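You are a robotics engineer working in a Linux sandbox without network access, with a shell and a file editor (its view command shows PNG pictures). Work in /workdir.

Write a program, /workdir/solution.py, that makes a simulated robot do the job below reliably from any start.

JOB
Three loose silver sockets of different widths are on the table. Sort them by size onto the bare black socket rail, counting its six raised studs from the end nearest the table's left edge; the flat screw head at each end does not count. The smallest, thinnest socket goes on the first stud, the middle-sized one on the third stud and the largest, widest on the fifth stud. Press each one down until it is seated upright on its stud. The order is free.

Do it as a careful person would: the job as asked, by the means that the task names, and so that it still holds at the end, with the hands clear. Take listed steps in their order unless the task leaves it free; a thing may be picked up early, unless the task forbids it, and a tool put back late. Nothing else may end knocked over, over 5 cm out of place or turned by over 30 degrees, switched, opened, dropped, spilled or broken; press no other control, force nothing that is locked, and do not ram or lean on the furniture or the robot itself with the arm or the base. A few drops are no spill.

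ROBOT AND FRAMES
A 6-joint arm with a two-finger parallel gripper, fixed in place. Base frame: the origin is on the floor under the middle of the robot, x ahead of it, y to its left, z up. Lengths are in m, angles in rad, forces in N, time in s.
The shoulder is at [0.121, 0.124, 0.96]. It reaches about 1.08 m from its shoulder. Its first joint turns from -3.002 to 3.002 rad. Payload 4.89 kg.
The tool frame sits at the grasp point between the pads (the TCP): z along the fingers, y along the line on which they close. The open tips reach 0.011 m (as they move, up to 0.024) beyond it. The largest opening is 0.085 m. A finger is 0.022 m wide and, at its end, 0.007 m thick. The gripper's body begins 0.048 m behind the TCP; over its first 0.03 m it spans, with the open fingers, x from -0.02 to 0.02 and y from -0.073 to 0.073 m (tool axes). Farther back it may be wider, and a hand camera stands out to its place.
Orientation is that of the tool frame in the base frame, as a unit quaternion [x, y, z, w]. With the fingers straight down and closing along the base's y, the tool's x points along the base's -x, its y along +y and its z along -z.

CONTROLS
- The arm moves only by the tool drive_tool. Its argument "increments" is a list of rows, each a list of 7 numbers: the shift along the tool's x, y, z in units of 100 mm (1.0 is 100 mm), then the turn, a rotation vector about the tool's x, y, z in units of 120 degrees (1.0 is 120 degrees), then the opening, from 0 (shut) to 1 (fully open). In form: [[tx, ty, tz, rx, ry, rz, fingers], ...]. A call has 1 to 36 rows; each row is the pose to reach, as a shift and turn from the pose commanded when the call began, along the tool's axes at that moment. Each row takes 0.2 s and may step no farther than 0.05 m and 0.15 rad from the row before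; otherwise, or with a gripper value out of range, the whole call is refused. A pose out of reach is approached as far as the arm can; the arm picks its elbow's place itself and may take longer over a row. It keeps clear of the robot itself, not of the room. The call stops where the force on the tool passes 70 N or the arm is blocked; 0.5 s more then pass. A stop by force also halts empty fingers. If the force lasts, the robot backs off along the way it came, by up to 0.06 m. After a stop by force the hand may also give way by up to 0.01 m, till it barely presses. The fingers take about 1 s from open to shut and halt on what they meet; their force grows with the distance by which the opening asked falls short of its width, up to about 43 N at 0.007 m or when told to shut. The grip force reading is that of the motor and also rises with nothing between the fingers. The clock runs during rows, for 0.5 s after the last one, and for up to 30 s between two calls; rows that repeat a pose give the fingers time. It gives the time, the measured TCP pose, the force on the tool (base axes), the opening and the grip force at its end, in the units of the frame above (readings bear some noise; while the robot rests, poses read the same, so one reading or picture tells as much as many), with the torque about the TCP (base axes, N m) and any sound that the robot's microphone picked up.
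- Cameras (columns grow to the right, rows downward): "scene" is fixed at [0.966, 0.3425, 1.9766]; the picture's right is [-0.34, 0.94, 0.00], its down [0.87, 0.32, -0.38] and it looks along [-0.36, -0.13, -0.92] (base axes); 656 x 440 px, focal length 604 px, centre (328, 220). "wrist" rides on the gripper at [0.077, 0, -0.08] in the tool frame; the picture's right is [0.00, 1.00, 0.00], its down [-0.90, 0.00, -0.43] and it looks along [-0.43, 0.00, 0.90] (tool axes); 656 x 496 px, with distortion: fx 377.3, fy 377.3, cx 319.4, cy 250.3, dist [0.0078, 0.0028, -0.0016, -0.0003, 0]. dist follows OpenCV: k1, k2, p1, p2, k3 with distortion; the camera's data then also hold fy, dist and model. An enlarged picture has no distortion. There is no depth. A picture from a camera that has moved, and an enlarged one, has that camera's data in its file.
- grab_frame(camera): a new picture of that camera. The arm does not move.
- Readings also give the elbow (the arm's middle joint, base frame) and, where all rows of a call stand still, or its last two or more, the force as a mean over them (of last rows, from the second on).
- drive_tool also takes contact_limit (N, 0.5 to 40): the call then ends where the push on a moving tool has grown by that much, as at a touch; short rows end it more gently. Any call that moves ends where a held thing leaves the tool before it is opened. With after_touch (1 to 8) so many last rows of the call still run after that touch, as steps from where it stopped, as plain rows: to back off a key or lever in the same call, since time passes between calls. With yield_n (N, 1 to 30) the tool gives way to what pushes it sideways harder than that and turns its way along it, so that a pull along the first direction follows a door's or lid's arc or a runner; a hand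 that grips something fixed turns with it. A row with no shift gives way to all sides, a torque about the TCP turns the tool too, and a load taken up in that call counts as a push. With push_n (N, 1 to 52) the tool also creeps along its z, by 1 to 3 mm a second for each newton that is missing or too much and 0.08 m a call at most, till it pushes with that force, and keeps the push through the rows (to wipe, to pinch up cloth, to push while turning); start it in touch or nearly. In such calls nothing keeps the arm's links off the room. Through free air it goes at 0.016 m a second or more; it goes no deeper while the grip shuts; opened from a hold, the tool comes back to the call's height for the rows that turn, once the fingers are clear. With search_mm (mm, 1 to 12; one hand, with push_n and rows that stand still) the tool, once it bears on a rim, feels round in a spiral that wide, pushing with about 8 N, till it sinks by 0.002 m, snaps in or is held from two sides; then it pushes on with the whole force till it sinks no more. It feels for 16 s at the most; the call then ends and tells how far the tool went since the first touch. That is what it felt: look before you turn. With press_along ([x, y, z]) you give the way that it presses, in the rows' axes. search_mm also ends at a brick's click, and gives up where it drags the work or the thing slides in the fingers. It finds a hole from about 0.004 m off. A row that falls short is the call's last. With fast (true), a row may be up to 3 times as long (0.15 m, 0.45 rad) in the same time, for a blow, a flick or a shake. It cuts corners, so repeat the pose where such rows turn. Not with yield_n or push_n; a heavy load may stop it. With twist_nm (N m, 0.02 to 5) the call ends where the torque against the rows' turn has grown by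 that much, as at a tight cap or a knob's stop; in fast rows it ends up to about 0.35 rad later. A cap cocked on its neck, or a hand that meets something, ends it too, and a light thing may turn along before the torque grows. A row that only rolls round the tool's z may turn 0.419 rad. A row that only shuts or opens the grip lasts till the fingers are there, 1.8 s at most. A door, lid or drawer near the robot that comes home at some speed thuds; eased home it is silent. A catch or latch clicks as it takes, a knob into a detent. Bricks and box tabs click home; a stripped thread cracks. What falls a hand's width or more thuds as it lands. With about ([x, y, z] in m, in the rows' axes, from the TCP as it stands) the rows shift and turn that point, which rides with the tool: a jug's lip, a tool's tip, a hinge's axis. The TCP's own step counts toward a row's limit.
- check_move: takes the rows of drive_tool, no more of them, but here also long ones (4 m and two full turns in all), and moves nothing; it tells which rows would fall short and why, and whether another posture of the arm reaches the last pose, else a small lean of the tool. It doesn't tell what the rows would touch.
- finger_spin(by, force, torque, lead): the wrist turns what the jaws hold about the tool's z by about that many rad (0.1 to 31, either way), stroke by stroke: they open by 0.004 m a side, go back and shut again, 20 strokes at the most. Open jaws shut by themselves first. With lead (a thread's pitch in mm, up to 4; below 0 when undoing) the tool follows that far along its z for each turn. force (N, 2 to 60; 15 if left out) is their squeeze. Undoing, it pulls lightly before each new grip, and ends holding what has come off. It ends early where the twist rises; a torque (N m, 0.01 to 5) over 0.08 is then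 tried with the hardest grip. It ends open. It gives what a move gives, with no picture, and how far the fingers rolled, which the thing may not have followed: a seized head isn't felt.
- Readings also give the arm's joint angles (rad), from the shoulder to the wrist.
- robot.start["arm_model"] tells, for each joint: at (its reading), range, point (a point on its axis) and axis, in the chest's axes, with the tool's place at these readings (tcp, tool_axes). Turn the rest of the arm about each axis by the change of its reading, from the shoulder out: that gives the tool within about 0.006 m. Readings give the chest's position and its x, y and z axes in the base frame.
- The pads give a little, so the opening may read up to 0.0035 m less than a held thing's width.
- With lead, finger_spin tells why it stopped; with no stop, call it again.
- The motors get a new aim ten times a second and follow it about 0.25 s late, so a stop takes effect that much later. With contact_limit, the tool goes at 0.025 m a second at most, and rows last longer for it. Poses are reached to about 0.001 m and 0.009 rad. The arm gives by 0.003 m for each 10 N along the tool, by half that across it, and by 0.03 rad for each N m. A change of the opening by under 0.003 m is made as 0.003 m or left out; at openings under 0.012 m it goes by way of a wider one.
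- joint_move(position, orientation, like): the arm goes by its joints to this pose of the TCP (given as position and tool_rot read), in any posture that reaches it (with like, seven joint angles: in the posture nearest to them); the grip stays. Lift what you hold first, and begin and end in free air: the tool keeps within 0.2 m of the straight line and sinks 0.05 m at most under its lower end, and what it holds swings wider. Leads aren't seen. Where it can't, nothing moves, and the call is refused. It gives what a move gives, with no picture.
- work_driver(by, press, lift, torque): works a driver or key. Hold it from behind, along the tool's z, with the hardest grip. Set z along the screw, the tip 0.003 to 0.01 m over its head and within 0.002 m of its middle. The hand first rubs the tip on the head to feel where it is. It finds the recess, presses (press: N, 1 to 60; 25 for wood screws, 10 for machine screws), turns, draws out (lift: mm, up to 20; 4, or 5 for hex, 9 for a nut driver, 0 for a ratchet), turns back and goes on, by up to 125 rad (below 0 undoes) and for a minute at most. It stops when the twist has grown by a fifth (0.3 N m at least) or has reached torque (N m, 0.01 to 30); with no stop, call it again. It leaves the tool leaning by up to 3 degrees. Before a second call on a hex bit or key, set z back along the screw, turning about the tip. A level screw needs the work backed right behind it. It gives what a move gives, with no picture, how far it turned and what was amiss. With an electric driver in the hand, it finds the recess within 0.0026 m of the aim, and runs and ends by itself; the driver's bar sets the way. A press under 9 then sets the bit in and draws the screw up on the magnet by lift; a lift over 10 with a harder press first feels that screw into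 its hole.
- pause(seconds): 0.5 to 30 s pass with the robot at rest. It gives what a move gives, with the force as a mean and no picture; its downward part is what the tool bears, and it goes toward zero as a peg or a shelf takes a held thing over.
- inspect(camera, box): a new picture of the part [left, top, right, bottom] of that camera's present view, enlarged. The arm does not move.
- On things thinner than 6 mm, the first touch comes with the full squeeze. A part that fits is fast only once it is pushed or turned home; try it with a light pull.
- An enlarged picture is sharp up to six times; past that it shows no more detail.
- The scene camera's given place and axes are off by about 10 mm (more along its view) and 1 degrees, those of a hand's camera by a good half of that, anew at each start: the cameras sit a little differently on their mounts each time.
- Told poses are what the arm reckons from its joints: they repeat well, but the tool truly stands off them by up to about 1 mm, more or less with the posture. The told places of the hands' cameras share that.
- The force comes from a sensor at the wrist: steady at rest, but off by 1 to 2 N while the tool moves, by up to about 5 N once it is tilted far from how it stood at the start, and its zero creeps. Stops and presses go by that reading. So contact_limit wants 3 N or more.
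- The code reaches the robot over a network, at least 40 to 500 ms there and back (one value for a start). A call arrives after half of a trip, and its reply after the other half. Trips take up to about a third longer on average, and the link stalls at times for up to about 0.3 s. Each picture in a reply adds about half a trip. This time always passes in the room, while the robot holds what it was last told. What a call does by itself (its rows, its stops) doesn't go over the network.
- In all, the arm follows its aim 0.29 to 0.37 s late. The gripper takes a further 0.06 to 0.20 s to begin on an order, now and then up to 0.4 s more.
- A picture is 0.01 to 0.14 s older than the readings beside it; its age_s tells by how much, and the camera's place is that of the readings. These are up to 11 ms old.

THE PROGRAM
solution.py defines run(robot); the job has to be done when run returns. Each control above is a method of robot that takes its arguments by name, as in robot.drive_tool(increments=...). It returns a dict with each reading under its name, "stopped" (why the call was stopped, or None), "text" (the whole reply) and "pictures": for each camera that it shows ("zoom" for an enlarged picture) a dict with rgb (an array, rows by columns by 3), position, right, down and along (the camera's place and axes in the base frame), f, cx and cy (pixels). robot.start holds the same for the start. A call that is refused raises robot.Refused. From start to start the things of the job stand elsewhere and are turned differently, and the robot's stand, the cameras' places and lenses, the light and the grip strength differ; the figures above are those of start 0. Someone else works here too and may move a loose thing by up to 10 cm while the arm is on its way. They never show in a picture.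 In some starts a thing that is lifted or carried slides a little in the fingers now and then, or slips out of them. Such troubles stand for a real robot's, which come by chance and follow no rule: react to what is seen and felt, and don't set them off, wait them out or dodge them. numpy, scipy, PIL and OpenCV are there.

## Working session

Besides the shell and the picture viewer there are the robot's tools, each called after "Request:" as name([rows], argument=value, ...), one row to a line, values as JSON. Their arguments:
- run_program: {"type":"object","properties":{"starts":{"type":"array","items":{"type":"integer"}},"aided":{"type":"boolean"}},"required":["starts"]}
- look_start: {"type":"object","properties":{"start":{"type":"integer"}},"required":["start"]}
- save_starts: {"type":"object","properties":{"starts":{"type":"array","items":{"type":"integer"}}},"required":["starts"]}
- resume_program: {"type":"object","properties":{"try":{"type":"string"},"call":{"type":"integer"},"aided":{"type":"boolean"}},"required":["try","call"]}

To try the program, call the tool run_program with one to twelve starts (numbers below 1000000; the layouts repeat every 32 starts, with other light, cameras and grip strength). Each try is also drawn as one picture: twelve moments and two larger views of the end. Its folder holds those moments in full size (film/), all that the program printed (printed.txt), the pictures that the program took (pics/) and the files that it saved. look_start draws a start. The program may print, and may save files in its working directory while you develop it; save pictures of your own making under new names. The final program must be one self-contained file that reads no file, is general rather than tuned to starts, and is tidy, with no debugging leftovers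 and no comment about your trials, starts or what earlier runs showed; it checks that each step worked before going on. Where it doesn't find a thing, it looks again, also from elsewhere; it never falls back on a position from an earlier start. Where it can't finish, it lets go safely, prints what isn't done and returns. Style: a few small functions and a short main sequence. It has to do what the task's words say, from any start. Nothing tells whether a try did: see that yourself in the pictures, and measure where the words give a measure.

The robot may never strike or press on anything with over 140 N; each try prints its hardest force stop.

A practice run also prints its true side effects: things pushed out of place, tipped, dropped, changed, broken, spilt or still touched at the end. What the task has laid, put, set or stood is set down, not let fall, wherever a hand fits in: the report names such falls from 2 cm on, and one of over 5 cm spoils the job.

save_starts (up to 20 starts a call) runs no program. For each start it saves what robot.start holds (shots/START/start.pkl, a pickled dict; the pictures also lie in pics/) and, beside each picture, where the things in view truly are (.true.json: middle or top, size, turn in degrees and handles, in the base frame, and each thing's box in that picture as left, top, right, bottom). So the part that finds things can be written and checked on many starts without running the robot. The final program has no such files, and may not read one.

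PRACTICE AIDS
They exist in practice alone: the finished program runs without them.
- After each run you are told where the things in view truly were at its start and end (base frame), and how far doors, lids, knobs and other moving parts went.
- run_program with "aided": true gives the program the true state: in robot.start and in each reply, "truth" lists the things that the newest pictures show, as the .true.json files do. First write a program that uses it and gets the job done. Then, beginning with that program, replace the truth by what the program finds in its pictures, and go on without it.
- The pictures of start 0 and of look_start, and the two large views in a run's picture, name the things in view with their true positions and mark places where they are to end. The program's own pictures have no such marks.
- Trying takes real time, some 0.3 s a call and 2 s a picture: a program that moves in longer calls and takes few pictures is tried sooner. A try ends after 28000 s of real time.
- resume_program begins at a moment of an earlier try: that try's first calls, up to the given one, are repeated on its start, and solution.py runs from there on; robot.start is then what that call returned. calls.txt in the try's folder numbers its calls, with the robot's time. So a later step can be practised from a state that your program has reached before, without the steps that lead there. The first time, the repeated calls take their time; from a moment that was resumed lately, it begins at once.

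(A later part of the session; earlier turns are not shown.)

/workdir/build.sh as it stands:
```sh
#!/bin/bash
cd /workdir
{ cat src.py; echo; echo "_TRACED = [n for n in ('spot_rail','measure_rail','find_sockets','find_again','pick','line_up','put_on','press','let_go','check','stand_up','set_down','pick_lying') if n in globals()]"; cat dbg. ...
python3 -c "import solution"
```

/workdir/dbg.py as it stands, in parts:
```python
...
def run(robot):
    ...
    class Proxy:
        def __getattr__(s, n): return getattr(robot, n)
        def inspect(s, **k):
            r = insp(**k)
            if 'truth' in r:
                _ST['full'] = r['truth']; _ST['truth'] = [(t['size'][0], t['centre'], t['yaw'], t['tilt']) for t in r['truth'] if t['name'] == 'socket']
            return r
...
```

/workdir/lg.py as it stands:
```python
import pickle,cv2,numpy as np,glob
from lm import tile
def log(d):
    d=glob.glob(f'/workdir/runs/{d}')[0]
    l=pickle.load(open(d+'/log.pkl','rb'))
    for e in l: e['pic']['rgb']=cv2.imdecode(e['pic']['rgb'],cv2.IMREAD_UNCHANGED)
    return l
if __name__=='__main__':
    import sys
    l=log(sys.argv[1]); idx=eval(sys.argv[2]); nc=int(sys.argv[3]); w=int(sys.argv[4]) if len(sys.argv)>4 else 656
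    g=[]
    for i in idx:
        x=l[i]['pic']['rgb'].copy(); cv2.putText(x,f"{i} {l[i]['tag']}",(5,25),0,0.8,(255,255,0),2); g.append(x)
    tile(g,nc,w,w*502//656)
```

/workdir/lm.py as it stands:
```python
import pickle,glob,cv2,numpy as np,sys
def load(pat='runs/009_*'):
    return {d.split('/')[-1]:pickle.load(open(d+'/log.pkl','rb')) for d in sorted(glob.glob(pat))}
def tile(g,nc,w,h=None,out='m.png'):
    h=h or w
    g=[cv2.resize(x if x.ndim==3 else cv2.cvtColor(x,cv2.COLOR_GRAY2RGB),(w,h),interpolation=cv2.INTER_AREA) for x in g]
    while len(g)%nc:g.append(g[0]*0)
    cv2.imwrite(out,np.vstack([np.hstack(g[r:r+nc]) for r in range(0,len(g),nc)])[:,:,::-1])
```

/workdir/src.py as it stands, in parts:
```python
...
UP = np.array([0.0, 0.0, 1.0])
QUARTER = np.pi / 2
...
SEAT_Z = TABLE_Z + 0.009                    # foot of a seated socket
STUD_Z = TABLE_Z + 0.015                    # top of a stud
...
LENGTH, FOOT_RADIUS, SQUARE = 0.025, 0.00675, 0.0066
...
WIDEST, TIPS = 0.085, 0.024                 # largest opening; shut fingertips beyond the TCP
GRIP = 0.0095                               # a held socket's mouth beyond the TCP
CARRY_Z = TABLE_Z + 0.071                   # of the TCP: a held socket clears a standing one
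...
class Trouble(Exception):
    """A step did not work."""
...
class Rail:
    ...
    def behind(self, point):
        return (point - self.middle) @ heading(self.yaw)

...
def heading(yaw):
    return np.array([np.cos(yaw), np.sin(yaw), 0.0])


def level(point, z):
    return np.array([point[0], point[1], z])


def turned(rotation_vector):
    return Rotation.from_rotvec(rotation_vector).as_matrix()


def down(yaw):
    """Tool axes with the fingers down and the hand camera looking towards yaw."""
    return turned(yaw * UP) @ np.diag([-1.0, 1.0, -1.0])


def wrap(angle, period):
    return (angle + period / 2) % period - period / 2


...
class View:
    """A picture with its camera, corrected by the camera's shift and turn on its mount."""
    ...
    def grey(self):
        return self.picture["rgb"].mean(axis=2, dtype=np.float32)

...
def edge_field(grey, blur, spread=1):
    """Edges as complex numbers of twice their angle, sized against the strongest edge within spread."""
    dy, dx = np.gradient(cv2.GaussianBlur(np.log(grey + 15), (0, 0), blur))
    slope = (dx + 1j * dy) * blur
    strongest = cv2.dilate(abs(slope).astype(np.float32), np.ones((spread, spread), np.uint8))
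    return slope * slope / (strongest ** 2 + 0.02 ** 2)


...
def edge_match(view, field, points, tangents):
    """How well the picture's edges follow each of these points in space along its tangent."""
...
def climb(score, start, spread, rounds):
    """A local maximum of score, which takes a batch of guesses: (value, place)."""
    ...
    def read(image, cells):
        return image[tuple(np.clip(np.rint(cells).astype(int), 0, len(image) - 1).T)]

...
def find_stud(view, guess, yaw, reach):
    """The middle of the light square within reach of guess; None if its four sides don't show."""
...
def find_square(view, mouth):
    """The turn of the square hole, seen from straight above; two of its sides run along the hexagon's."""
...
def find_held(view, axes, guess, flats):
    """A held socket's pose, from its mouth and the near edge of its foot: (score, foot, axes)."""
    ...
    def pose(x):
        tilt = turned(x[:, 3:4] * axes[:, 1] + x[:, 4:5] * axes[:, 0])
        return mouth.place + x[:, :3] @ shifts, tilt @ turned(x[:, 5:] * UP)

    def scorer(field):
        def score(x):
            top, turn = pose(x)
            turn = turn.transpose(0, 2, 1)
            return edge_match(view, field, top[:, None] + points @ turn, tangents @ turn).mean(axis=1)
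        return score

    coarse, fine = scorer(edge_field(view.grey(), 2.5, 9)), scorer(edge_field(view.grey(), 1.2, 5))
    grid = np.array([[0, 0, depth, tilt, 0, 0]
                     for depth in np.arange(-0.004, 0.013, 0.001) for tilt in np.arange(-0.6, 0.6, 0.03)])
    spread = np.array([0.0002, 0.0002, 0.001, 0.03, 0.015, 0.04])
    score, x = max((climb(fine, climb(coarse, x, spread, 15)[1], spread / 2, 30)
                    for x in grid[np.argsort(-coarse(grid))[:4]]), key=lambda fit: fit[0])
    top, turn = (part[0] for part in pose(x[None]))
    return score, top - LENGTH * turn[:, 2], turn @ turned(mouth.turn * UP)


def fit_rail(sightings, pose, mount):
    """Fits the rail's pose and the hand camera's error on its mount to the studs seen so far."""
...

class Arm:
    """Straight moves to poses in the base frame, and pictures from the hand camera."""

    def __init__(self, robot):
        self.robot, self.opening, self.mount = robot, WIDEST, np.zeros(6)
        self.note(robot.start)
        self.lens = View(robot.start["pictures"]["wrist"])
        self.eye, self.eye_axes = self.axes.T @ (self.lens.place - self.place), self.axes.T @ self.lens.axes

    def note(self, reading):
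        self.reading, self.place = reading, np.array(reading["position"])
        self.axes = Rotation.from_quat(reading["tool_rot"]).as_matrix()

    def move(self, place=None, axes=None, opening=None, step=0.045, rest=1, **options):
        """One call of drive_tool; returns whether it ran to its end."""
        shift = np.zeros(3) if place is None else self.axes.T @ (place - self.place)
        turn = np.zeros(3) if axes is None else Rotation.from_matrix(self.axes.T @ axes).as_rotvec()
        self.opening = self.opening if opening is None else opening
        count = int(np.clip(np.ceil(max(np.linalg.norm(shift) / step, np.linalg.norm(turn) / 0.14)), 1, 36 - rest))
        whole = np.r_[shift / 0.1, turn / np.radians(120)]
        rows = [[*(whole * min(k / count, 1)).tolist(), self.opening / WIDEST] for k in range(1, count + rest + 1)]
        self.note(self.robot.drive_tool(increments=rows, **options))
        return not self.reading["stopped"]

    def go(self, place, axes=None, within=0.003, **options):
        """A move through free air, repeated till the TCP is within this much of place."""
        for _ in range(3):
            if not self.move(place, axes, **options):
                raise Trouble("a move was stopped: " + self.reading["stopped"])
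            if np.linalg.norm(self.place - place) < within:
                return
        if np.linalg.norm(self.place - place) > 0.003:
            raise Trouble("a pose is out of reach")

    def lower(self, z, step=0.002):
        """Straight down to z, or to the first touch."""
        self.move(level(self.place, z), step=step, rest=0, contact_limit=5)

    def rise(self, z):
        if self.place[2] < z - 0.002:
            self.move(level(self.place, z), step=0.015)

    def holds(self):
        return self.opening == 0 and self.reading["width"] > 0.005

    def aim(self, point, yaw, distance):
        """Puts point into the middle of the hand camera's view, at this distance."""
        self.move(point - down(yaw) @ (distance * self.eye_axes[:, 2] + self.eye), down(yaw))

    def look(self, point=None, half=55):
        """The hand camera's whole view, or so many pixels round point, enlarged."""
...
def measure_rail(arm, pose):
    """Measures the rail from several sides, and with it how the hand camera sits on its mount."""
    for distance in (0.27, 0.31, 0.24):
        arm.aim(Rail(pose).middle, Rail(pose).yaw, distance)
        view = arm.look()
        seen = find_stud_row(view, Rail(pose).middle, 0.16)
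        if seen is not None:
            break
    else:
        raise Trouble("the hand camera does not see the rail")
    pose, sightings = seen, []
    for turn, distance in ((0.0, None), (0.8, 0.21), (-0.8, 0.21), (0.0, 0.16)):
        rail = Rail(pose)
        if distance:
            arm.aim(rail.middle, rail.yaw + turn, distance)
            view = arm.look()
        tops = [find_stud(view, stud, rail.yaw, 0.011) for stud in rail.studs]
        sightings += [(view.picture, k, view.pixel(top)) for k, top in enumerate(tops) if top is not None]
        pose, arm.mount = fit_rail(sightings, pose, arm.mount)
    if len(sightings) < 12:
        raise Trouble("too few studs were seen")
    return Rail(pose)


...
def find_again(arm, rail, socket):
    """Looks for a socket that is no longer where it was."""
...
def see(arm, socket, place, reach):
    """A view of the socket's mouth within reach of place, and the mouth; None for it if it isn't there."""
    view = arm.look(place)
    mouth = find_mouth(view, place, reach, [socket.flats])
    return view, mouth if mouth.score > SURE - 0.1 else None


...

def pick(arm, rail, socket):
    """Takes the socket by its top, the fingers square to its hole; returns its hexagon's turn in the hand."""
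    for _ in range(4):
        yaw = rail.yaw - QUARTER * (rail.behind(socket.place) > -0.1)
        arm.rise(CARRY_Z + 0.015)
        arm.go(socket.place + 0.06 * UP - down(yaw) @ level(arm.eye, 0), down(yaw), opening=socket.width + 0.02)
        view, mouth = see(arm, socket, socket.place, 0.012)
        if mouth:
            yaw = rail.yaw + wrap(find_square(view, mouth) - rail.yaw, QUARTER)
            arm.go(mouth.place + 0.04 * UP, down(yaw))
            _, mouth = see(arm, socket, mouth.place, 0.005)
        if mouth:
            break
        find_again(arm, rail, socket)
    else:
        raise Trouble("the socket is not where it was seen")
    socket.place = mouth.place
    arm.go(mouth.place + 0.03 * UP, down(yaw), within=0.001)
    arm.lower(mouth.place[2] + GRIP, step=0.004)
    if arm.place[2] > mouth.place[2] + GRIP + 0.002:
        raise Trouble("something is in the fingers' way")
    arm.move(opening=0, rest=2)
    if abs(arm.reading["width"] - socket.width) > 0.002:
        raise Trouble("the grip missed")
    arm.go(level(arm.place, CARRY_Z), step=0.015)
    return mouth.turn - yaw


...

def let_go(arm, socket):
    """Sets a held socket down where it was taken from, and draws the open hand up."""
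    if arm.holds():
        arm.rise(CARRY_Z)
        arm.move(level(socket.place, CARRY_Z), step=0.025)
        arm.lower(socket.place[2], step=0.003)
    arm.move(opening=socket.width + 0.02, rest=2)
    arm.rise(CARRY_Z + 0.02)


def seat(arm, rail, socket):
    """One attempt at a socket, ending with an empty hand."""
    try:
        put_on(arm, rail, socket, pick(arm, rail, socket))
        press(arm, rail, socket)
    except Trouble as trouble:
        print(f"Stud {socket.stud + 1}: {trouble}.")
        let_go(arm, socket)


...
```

```bash
cd /workdir && cp src.py solution.py && cat >> solution.py <<'EOF'


def run(robot):
    arm = Arm(robot)
    arm.move(np.array([0.40, 0.80, 0.85]), down(QUARTER))
    for y in (0.85, 0.862, 0.877):
        for lean in (0, 0.03, 0.06, 0.09):
            axes = down(QUARTER) @ turned([0, -lean, 0])
            row = np.r_[arm.axes.T @ (np.array([0.414, y, 0.791]) - arm.place) / 0.1, Rotation.from_matrix(arm.axes.T @ axes).as_rotvec() / np.radians(120), 1]
            r = robot.check_move(increments=[row.tolist()])
            print(y, lean, np.round(axes[:, 2], 2), {k: str(v)[:260] for k, v in r.items() if k != 'text' or lean == 0})
EOF
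```

```text
(no output)
```

Request:
run_program(starts=[9], aided=true)

```text
start 9: the program ran to its end; ended at 7 s after 13 calls; force stops 0; side effects: none; picture: runs/012_start9/film.png
truly, at the start (base frame, m): socket middle [0.179, 0.611, 0.732], turned -104.0 degrees; socket stud middle [0.282, 0.862, 0.728], turned 0.0 degrees; socket middle [0.093, 0.766, 0.732], turned -36.0 degrees; socket stud middle [0.348, 0.862, 0.728], turned 0.0 degrees; socket middle [0.268, 0.641, 0.732], turned 94.0 degrees; socket stud middle [0.414, 0.862, 0.728], turned 0.0 degrees; spanner middle [0.12, 0.825, 0.723], turned 3.0 degrees
truly, at the end (base frame, m): socket middle [0.179, 0.611, 0.732], turned -104.0 degrees; socket stud middle [0.282, 0.862, 0.728], turned 0.0 degrees; socket middle [0.093, 0.766, 0.732], turned -36.0 degrees; socket stud middle [0.348, 0.862, 0.728], turned 0.0 degrees; socket middle [0.268, 0.641, 0.732], turned 94.0 degrees; socket stud middle [0.414, 0.862, 0.728], turned 0.0 degrees; nut middle [0.49, 0.855, 0.724], turned 0.0 degrees; bolt middle [0.405, 0.925, 0.729], turned 35.0 degrees; nut middle [0.518, 0.861, 0.724], turned 25.0 degrees; bolt middle [0.33, 0.925, 0.729], turned 10.0 degrees; nut middle [0.546, 0.867, 0.724], turned 50.0 degrees; air valve lever middle [0.303, 0.98, 0.927], turned to 0.0 degrees (shut 0.0, open 90.0); air line plug middle [0.505, 0.966, 0.726], turned 0.0 degrees; hex key middle [0.57, 0.98, 0.722], turned -50.0 degrees; washer middle [0.65, 0.85, 0.721], turned 0.0 degrees; spanner middle [0.13, 0.88, 0.724], turned 8.0 degrees
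truly, parts that move: air valve lever turns from 0 (shut) to 90 (open) degrees: 0 at the start, 0 to 0 on the way, 0 at the end
_top_z': [0.72, 0.745]}, {'name': 'socket stud', 'centre': [0.282, 0.862, 0.728], 'size': [0.016, 0.016, 0.003], 'yaw': 0.0, 'tilt': 0, 'foot_top", 'pictures': '{}'}
0.877 0 [ 0.  0. -1.] {'stopped': 'None', 'text': 'would fall short: row 1 (row 1: joint 3 at its end (1 is at the shoulder); short by 0.028 m and 0.0 rad; no clear posture reaches the last pose from here; it does with the tool turned by [0.524, 0.0, 0.0] rad about the base axes)', 'would fall short': 'row 1 (row 1: joint 3 at its end (1 is at the shoulder); short by 0.028 m and 0.0 rad; no clear posture reaches the last pose from here; it does with the tool turned by [0.524, 0.0, 0.0] rad about the base axes)', 'truth': "[{'name': 'socket', 'centre': [0.179, 0.611, 0.732], 'size': [0.014, 0.014, 0.025], 'yaw': -104.0, 'tilt': 0, 'foot_top_z': [0.72, 0.745]}, {'name': 'socket stud', 'centre': [0.282, 0.862, 0.728], 'size': [0.016, 0.016, 0.003], 'yaw': 0.0, 'tilt': 0, 'foot_top", 'pictures': '{}'}
0.877 0.03 [ 0.    0.03 -1.  ] {'stopped': 'None', 'would fall short': 'row 1 (row 1: joint 3 at its end (1 is at the shoulder); short by 0.021 m and 0.0 rad; no clear posture reaches the last pose from here; it does with the tool turned by [0.524, 0.0, 0.0] rad about the base axes)', 'truth': "[{'name': 'socket', 'centre': [0.179, 0.611, 0.732], 'size': [0.014, 0.014, 0.025], 'yaw': -104.0, 'tilt': 0, 'foot_top_z': [0.72, 0.745]}, {'name': 'socket stud', 'centre': [0.282, 0.862, 0.728], 'size': [0.016, 0.016, 0.003], 'yaw': 0.0, 'tilt': 0, 'foot_top", 'pictures': '{}'}
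0.877 0.06 [ 0.    0.06 -1.  ] {'stopped': 'None', 'would fall short': 'row 1 (row 1: joint 3 at its end (1 is at the shoulder); short by 0.012 m and 0.0 rad; no clear posture reaches the last pose from here; it does with the tool turned by [0.524, 0.0, 0.0] rad about the base axes)', 'truth': "[{'name': 'socket', 'centre': [0.179, 0.611, 0.732], 'size': [0.014, 0.014, 0.025], 'yaw': -104.0, 'tilt': 0, 'foot_top_z': [0.72, 0.745]}, {'name': 'socket stud', 'centre': [0.282, 0.862, 0.728], 'size': [0.016, 0.016, 0.003], 'yaw': 0.0, 'tilt': 0, 'foot_top", 'pictures': '{}'}
0.877 0.09 [ 0.    0.09 -1.  ] {'stopped': 'None', 'every row is in reach': '', 'truth': "[{'name': 'socket', 'centre': [0.179, 0.611, 0.732], 'size': [0.014, 0.014, 0.025], 'yaw': -104.0, 'tilt': 0, 'foot_top_z': [0.72, 0.745]}, {'name': 'socket stud', 'centre': [0.282, 0.862, 0.728], 'size': [0.016, 0.016, 0.003], 'yaw': 0.0, 'tilt': 0, 'foot_top", 'pictures': '{}'}
```

```bash
cd /workdir && cut -c1-150 runs/012_start9/printed.txt | sed 's/.text.: .*short by/../' | cut -c1-130 && python3 - <<'EOF'
s=open('src.py').read()
def rep(a,b):
    global s
    assert s.count(a)==1,(s.count(a),a)
    s=s.replace(a,b)
a=s.index("    def scorer(field):"); b=s.index("    top, turn = (part[0]")
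s=s[:a]+'''    def scorer(field):
        def score(x):
            top, turn = pose(x)
            turn = turn.transpose(0, 2, 1)
            match = edge_match(view, field, top[:, None] + points @ turn, tangents @ turn).mean(axis=1)
            return match - 0.04 * np.tanh((x[:, 3] / 0.06) ** 2)
        return score

    coarse, fine = scorer(edge_field(view.grey(), 2.5, 9)), scorer(edge_field(view.grey(), 1.2, 5))
    spread, seeds = np.array([0.0002, 0.0002, 0.001, 0.03, 0.015, 0.04]), []
    for depth in np.arange(-0.003, 0.013, 0.003):
        tilted = np.array([[0, 0, depth, tilt, 0, 0] for tilt in np.arange(-0.6, 0.6, 0.02)])
        seeds += [np.array([0, 0, depth, 0, 0, 0]), tilted[coarse(tilted).argmax()]]
    rough = sorted((climb(coarse, x, spread, 15) for x in seeds), key=lambda fit: -fit[0])
    score, x = max((climb(fine, x, spread / 2, 30) for _, x in rough[:4]), key=lambda fit: fit[0])
'''+s[b:]
open('src.py','w').write(s)
EOF
cat > t_h3.py <<'EOF'
from src import *
from lg import *
import lm,time,sys
np.set_printoptions(suppress=True,linewidth=220,precision=1)
cal=pickle.load(open('cal.pkl','rb'))
def show(e,mount,fl):
    s,foot,A=find_held(View(e['pic'],mount),e['R'],e['p']-GRIP*UP,fl); ax=e['R'].T@A
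    print('%.2f'%s,e['R'].T@(foot-e['p'])*1e3,np.degrees([ax[0,2],ax[1,2]]),end=' | ')
t=time.time()
for n,l in lm.load().items():
    for e in l:
        if e['tag'] in('over',): show(e,cal[n][1],[.0083,.0123,.0143][e['k']])
    print()
for d in sorted(glob.glob('runs/011*')):
    for k,e in enumerate([e for e in log(d[5:]) if e['tag']=='line_up']): show(e,e['mount'],[.0083,.0123,.0143][k])
    print()
print(time.time()-t)
EOF
python3 t_h3.py
```

```text
0.85 0 [ 0.  0. -1.] {'stopped': 'None', 'text': 'every row is in reach', 'every row is in reach': '', 'truth': "[{'name': 'socket
0.85 0.03 [ 0.    0.03 -1.  ] {'stopped': 'None', 'every row is in reach': '', 'truth': "[{'name': 'socket', 'centre': [0.179, 0.6
0.85 0.06 [ 0.    0.06 -1.  ] {'stopped': 'None', 'every row is in reach': '', 'truth': "[{'name': 'socket', 'centre': [0.179, 0.6
0.85 0.09 [ 0.    0.09 -1.  ] {'stopped': 'None', 'every row is in reach': '', 'truth': "[{'name': 'socket', 'centre': [0.179, 0.6
0.862 0 [ 0.  0. -1.] {'stopped': 'None', .. 0.01 m and 0.0 
0.862 0.03 [ 0.    0.03 -1.  ] {'stopped': 'None', 'every row is in reach': '', 'truth': "[{'name': 'socket', 'centre': [0.179, 0.
0.862 0.06 [ 0.    0.06 -1.  ] {'stopped': 'None', 'every row is in reach': '', 'truth': "[{'name': 'socket', 'centre': [0.179, 0.
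0.862 0.09 [ 0.    0.09 -1.  ] {'stopped': 'None', 'every row is in reach': '', 'truth': "[{'name': 'socket', 'centre': [0.179, 0.
0.877 0 [ 0.  0. -1.] {'stopped': 'None', .. 0.028 m and 0.0
0.877 0.03 [ 0.    0.03 -1.  ] {'stopped': 'None', 'would fall short': 'row 1 (row 1: joint 3 at its end (1 is at the shoulder); s
0.877 0.06 [ 0.    0.06 -1.  ] {'stopped': 'None', 'would fall short': 'row 1 (row 1: joint 3 at its end (1 is at the shoulder); s
0.877 0.09 [ 0.    0.09 -1.  ] {'stopped': 'None', 'every row is in reach': '', 'truth': "[{'name': 'socket', 'centre': [0.179, 0.
0.61 [-0.4 -0.6 34.6] [ 0.2 -0.1] | 0.55 [ 1.3 -0.8 33.7] [-0.  -0.1] | 0.59 [ 0.7 -0.8 34.2] [-0.   0.7] | 
0.61 [-0.2 -1.2 34.4] [ 0.2 -0.1] | 0.64 [-0.3 -1.4 34.3] [0.2 0.3] | 0.63 [-0.1 -1.3 34.8] [0.1 0.8] | 
0.63 [-0.9  1.3 35. ] [-0.3  0.1] | 0.55 [-0.7  1.5 35.9] [-0.1  0.2] | 0.58 [-0.4  1.4 34.2] [-0.1  0.3] | 
0.57 [ 1.2 -1.5 34.7] [0.2 0.5] | 0.61 [ 0.5 -1.6 34.8] [-0.4  0.2] | 0.59 [-0.  -1.5 36.3] [-0.4  0.1] | 
0.58 [ 0.2 -0.4 34.6] [-0.4 -0.1] | 0.58 [-0.6 -0.5 33.9] [0.2 0.2] | 0.58 [ 0.6 -0.4 33.4] [-0.  -0.4] | 
0.65 [ 1.5 -0.7 34.1] [-0.4  0.1] | 0.51 [ 0.7 -0.1 35. ] [-0.3 -0.3] | 0.58 [ 1.2 -0.5 33.7] [0.4 0.6] | 
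0.60 [-0.6 -0.8 34.6] [-0.2  0.2] | 0.71 [ 0.  -1.  34.5] [-0.2  0.5] | 0.64 [-0.1 -0.7 34.1] [-0.1 -0.5] | 
0.60 [ 0.3 -0.5 34.7] [0.1 0.4] | 0.67 [-0.4 -0.4 33.9] [ 0.4 -0. ] | 0.67 [-0.  -0.5 34.6] [-0.4  0.9] | 
0.56 [ 0.2  0.2 34.6] [-0.5 -0.2] | 0.64 [-0.4  0.6 37.1] [ 0.4 -0.2] | 0.64 [ 0.1  0.4 34.7] [-0.2 -0.3] | 
0.63 [-0.8  0.7 34.2] [0.2 0. ] | 0.65 [ 0.2  0.  37. ] [-0.1  0.2] | 0.64 [ 0.2  0.1 34.7] [-0.1  0.3] | 
0.61 [ 0.3 -0.2 34.4] [-0.2  0.1] | 0.66 [-0.2 -0.5 34.3] [-0.  -0.2] | 0.65 [-0.3 -0.2 34.9] [-0.2 -0.3] | 
0.61 [ 0.3 -0.4 33.9] [0.2 0.2] | 0.72 [ 0.4 -0.6 34.4] [0.1 0. ] | 0.71 [ 0.3 -0.7 34.2] [-0.2 -0.1] | 
0.61 [-0.2 -0.5 34.5] [ 0.1 -0.3] | 0.66 [-0.9 -0.7 37.2] [ 0.2 -0.3] | 0.70 [-1.4 -0.2 34.8] [ 0.5 -0.1] | 
0.60 [ 0.1  1.  33.8] [0.  0.2] | 0.64 [-0.8  1.2 34. ] [0.7 0.9] | 
50.5677273273468
```

```bash
cd /workdir && python3 - <<'EOF'
s=open('src.py').read()
def rep(a,b):
    global s
    assert s.count(a)==1,(s.count(a),a)
    s=s.replace(a,b)
rep('''def down(yaw):
    """Tool axes with the fingers down and the hand camera looking towards yaw."""
    return turned(yaw * UP) @ np.diag([-1.0, 1.0, -1.0])
''','''def down(yaw, lean=0.0):
    """Tool axes with the hand camera looking towards yaw, and the fingers down but for a lean that way."""
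    return turned(yaw * UP) @ turned([0.0, np.pi - lean, 0.0])
''')
a=s.index("class Arm:"); b=s.index("    def go(self")
s=s[:a]+'''class Arm:
    """Straight moves to poses in the base frame, and pictures from the hand camera."""

    def __init__(self, robot):
        self.robot, self.opening = robot, WIDEST
        self.note(robot.start)
        self.set_mount(np.zeros(6))

    def note(self, reading):
        self.reading, self.place = reading, np.array(reading["position"])
        self.axes = Rotation.from_quat(reading["tool_rot"]).as_matrix()

    def set_mount(self, mount):
        """Keeps the hand camera's error on its mount, and its place and axes in the tool's frame."""
        start = self.robot.start
        into_tool = Rotation.from_quat(start["tool_rot"]).as_matrix().T
        self.mount, self.lens = mount, View(start["pictures"]["wrist"], mount)
        self.eye, self.eye_axes = into_tool @ (self.lens.place - start["position"]), into_tool @ self.lens.axes

    def way_to(self, place, axes):
        """The shift and the turn to a pose, along the tool's axes and in the units of a row."""
        shift = np.zeros(3) if place is None else self.axes.T @ (place - self.place)
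        turn = np.zeros(3) if axes is None else Rotation.from_matrix(self.axes.T @ axes).as_rotvec()
        return np.r_[shift / 0.1, turn / np.radians(120)]

    def lean_for(self, place, yaw):
        """The least lean with which the arm reaches a little beyond place."""
        for lean in np.arange(0.0, 0.2, 0.02):
            row = [*self.way_to(place + 0.005 * heading(yaw), down(yaw, lean)).tolist(), self.opening / WIDEST]
            if "would fall short" not in self.robot.check_move(increments=[row]):
                return lean
        raise Trouble("the stud is out of reach")

    def move(self, place=None, axes=None, opening=None, step=0.045, rest=1, **options):
        """One call of drive_tool; returns whether it ran to its end."""
        way, self.opening = self.way_to(place, axes), self.opening if opening is None else opening
        count = np.ceil(max(np.linalg.norm(way[:3]) * 0.1 / step, np.linalg.norm(way[3:]) * 15, 1))
        count = int(min(count, 36 - rest))
        rows = [[*(way * min(k / count, 1)).tolist(), self.opening / WIDEST] for k in range(1, count + rest + 1)]
        self.note(self.robot.drive_tool(increments=rows, **options))
        return not self.reading["stopped"]

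'''+s[b:]
rep("        pose, arm.mount = fit_rail(sightings, pose, arm.mount)\n","        pose, mount = fit_rail(sightings, pose, arm.mount)\n        arm.set_mount(mount)\n")
a=s.index("def pick(arm"); b=s.index("def let_go")
s=s[:a]+'''def close_in(arm, rail, socket, lean):
    """Looks into the socket from above, then hovers square to its hole: (mouth, yaw); None if it has gone."""
    sideways = min(rail.yaw - QUARTER, rail.yaw + QUARTER, key=lambda yaw: heading(yaw) @ socket.place)
    axes = down(rail.yaw if rail.behind(socket.place) < -0.12 else sideways)
    arm.rise(CARRY_Z + 0.012)
    arm.move(socket.place + 0.06 * UP - axes @ level(arm.eye, 0), axes, opening=socket.width + 0.02)
    view, mouth = see(arm, socket, socket.place, 0.012)
    if mouth is None:
        return None
    yaw = rail.yaw + wrap(find_square(view, mouth) - rail.yaw, QUARTER)
    arm.go(mouth.place + 0.04 * UP, down(yaw, lean))
    _, mouth = see(arm, socket, mouth.place, 0.005)
    return mouth and (mouth, yaw)


def pick(arm, rail, socket, lean):
    """Takes the socket by its top, the fingers square to its hole; returns its hexagon's turn in the hand."""
    for _ in range(4):
        seen = close_in(arm, rail, socket, lean)
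        if seen:
            break
        find_again(arm, rail, socket)
    else:
        raise Trouble("the socket is not where it was seen")
    mouth, yaw = seen
    socket.place, grip = mouth.place, mouth.place - GRIP * down(yaw, lean)[:, 2]
    arm.go(grip + 0.02 * UP, down(yaw, lean), within=0.001)
    arm.lower(grip[2], step=0.004)
    if arm.place[2] > grip[2] + 0.002:
        raise Trouble("something is in the fingers' way")
    arm.move(opening=0, rest=2)
    if abs(arm.reading["width"] - socket.width) > 0.002:
        raise Trouble("the grip missed")
    arm.go(level(arm.place, CARRY_Z), step=0.015)
    return mouth.turn - yaw


def line_up(arm, rail, socket, turn):
    """Sets the held socket upright and square just over its stud; returns its foot's depth under the TCP."""
    view = arm.look(arm.place + 0.02 * arm.axes[:, 2], 75)
    score, foot, axes = find_held(view, arm.axes, arm.place + GRIP * arm.axes[:, 2], socket.flats)
    tilt = np.cross(axes[:, 2], UP)
    if score < 0.35 or np.linalg.norm(tilt) > 0.17:
        raise Trouble("the socket does not hang upright in the fingers")
    stud = rail.studs[socket.stud]
    top = find_stud(arm.look(stud), stud, rail.yaw, 0.004)
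    spin = wrap(rail.yaw + turn - np.arctan2(axes[1, 0], axes[0, 0]), np.pi / 3)
    fix = turned(spin * UP) @ turned(tilt * (np.linalg.norm(tilt) > 0.035))
    offset = fix @ (arm.place - foot)
    arm.go((stud if top is None else top) + 0.005 * UP + offset, fix @ arm.axes, within=0.0005, step=0.01)
    return offset[2]


def put_on(arm, rail, socket):
    """Fetches the socket, brings it in from the rail's front, lowers it over its stud and lets go."""
    stud, forward = rail.studs[socket.stud], heading(rail.yaw)
    over, top = level(stud + 0.008 * forward, CARRY_Z), level(stud, SEAT_Z + LENGTH + 0.001)
    lean = arm.lean_for(over, rail.yaw)
    turn = pick(arm, rail, socket, lean)
    arm.go(over - 0.05 * forward, down(rail.yaw, lean), step=0.025)
    for _ in range(3):
        arm.go(over, down(rail.yaw, lean), step=0.02)
        depth = line_up(arm, rail, socket, turn)
        arm.lower(SEAT_Z + depth - 0.002)
        if not arm.holds():
            raise Trouble("the socket slipped out")
        if arm.place[2] - depth < STUD_Z - 0.0025 and see(arm, socket, top, 0.0025)[1]:
            socket.place = top
            arm.move(opening=socket.width + 0.014, rest=2)
            return
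        arm.rise(CARRY_Z)
    raise Trouble("the socket does not go over its stud")


def press(arm, rail, socket):
    """Presses the socket down with the shut fingertips, harder each time, till it snaps home."""
    top = level(rail.studs[socket.stud], SEAT_Z + LENGTH + 0.001)
    arm.rise(CARRY_Z)
    axes = down(rail.yaw, arm.lean_for(level(top, CARRY_Z), rail.yaw))
    arm.go(level(top - TIPS * axes[:, 2], CARRY_Z), axes)
    _, mouth = see(arm, socket, top, 0.004)
    if mouth is None:
        raise Trouble("the socket is not standing on its stud")
    touch = mouth.place - TIPS * axes[:, 2]
    arm.move(opening=0)
    arm.go(touch + 0.005 * UP, axes, within=0.0007)
    arm.lower(touch[2] - 0.005)
    if abs(arm.place[2] - touch[2]) > 0.003:
        raise Trouble("the socket's top is not at the height of a socket on a stud")
    for force in (15, 25, 35, 43, 48):
        pushed = arm.move(rest=6, push_n=force)
        socket.seated = "snap" in str(arm.reading.get("heard"))
        if socket.seated or not pushed:
            break
    arm.move(arm.place + 0.045 * UP, step=0.01)
    if not socket.seated:
        raise Trouble("the socket did not snap home")


'''+s[b:]
rep("put_on(arm, rail, socket, pick(arm, rail, socket))","put_on(arm, rail, socket)")
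open('src.py','w').write(s)
d=open('dbg.py').read()
d=d.replace("        def inspect(s, **k):","        def check_move(s, **k):\n            _ST['n'] = _ST.get('n', 0) + 1; return robot.check_move(**k)\n        def inspect(s, **k):")
open('dbg.py','w').write(d)
EOF
./build.sh
cat > sm.sh <<'EOF'
#!/bin/bash
for d in /workdir/runs/$1_*; do echo "$(basename $d): $(grep -E "find_held|find_stud None|PRINT|find_again|stand_up|pick_lying" $d/trace.txt | tr -s ' ' | sed 's/find_held/H/; s/foot-tcp //; s/tilt //; s/PRINT All three sockets are seated./OK/' | tr '\n' ';' | cut -c1-${2:-500}) snaps: $(grep -o "push_n': [0-9]*} snap" $d/trace.txt | grep -o '[0-9]*' | tr '\n' ' ')"; done
EOF
chmod +x sm.sh
```

```text
(no output)
```

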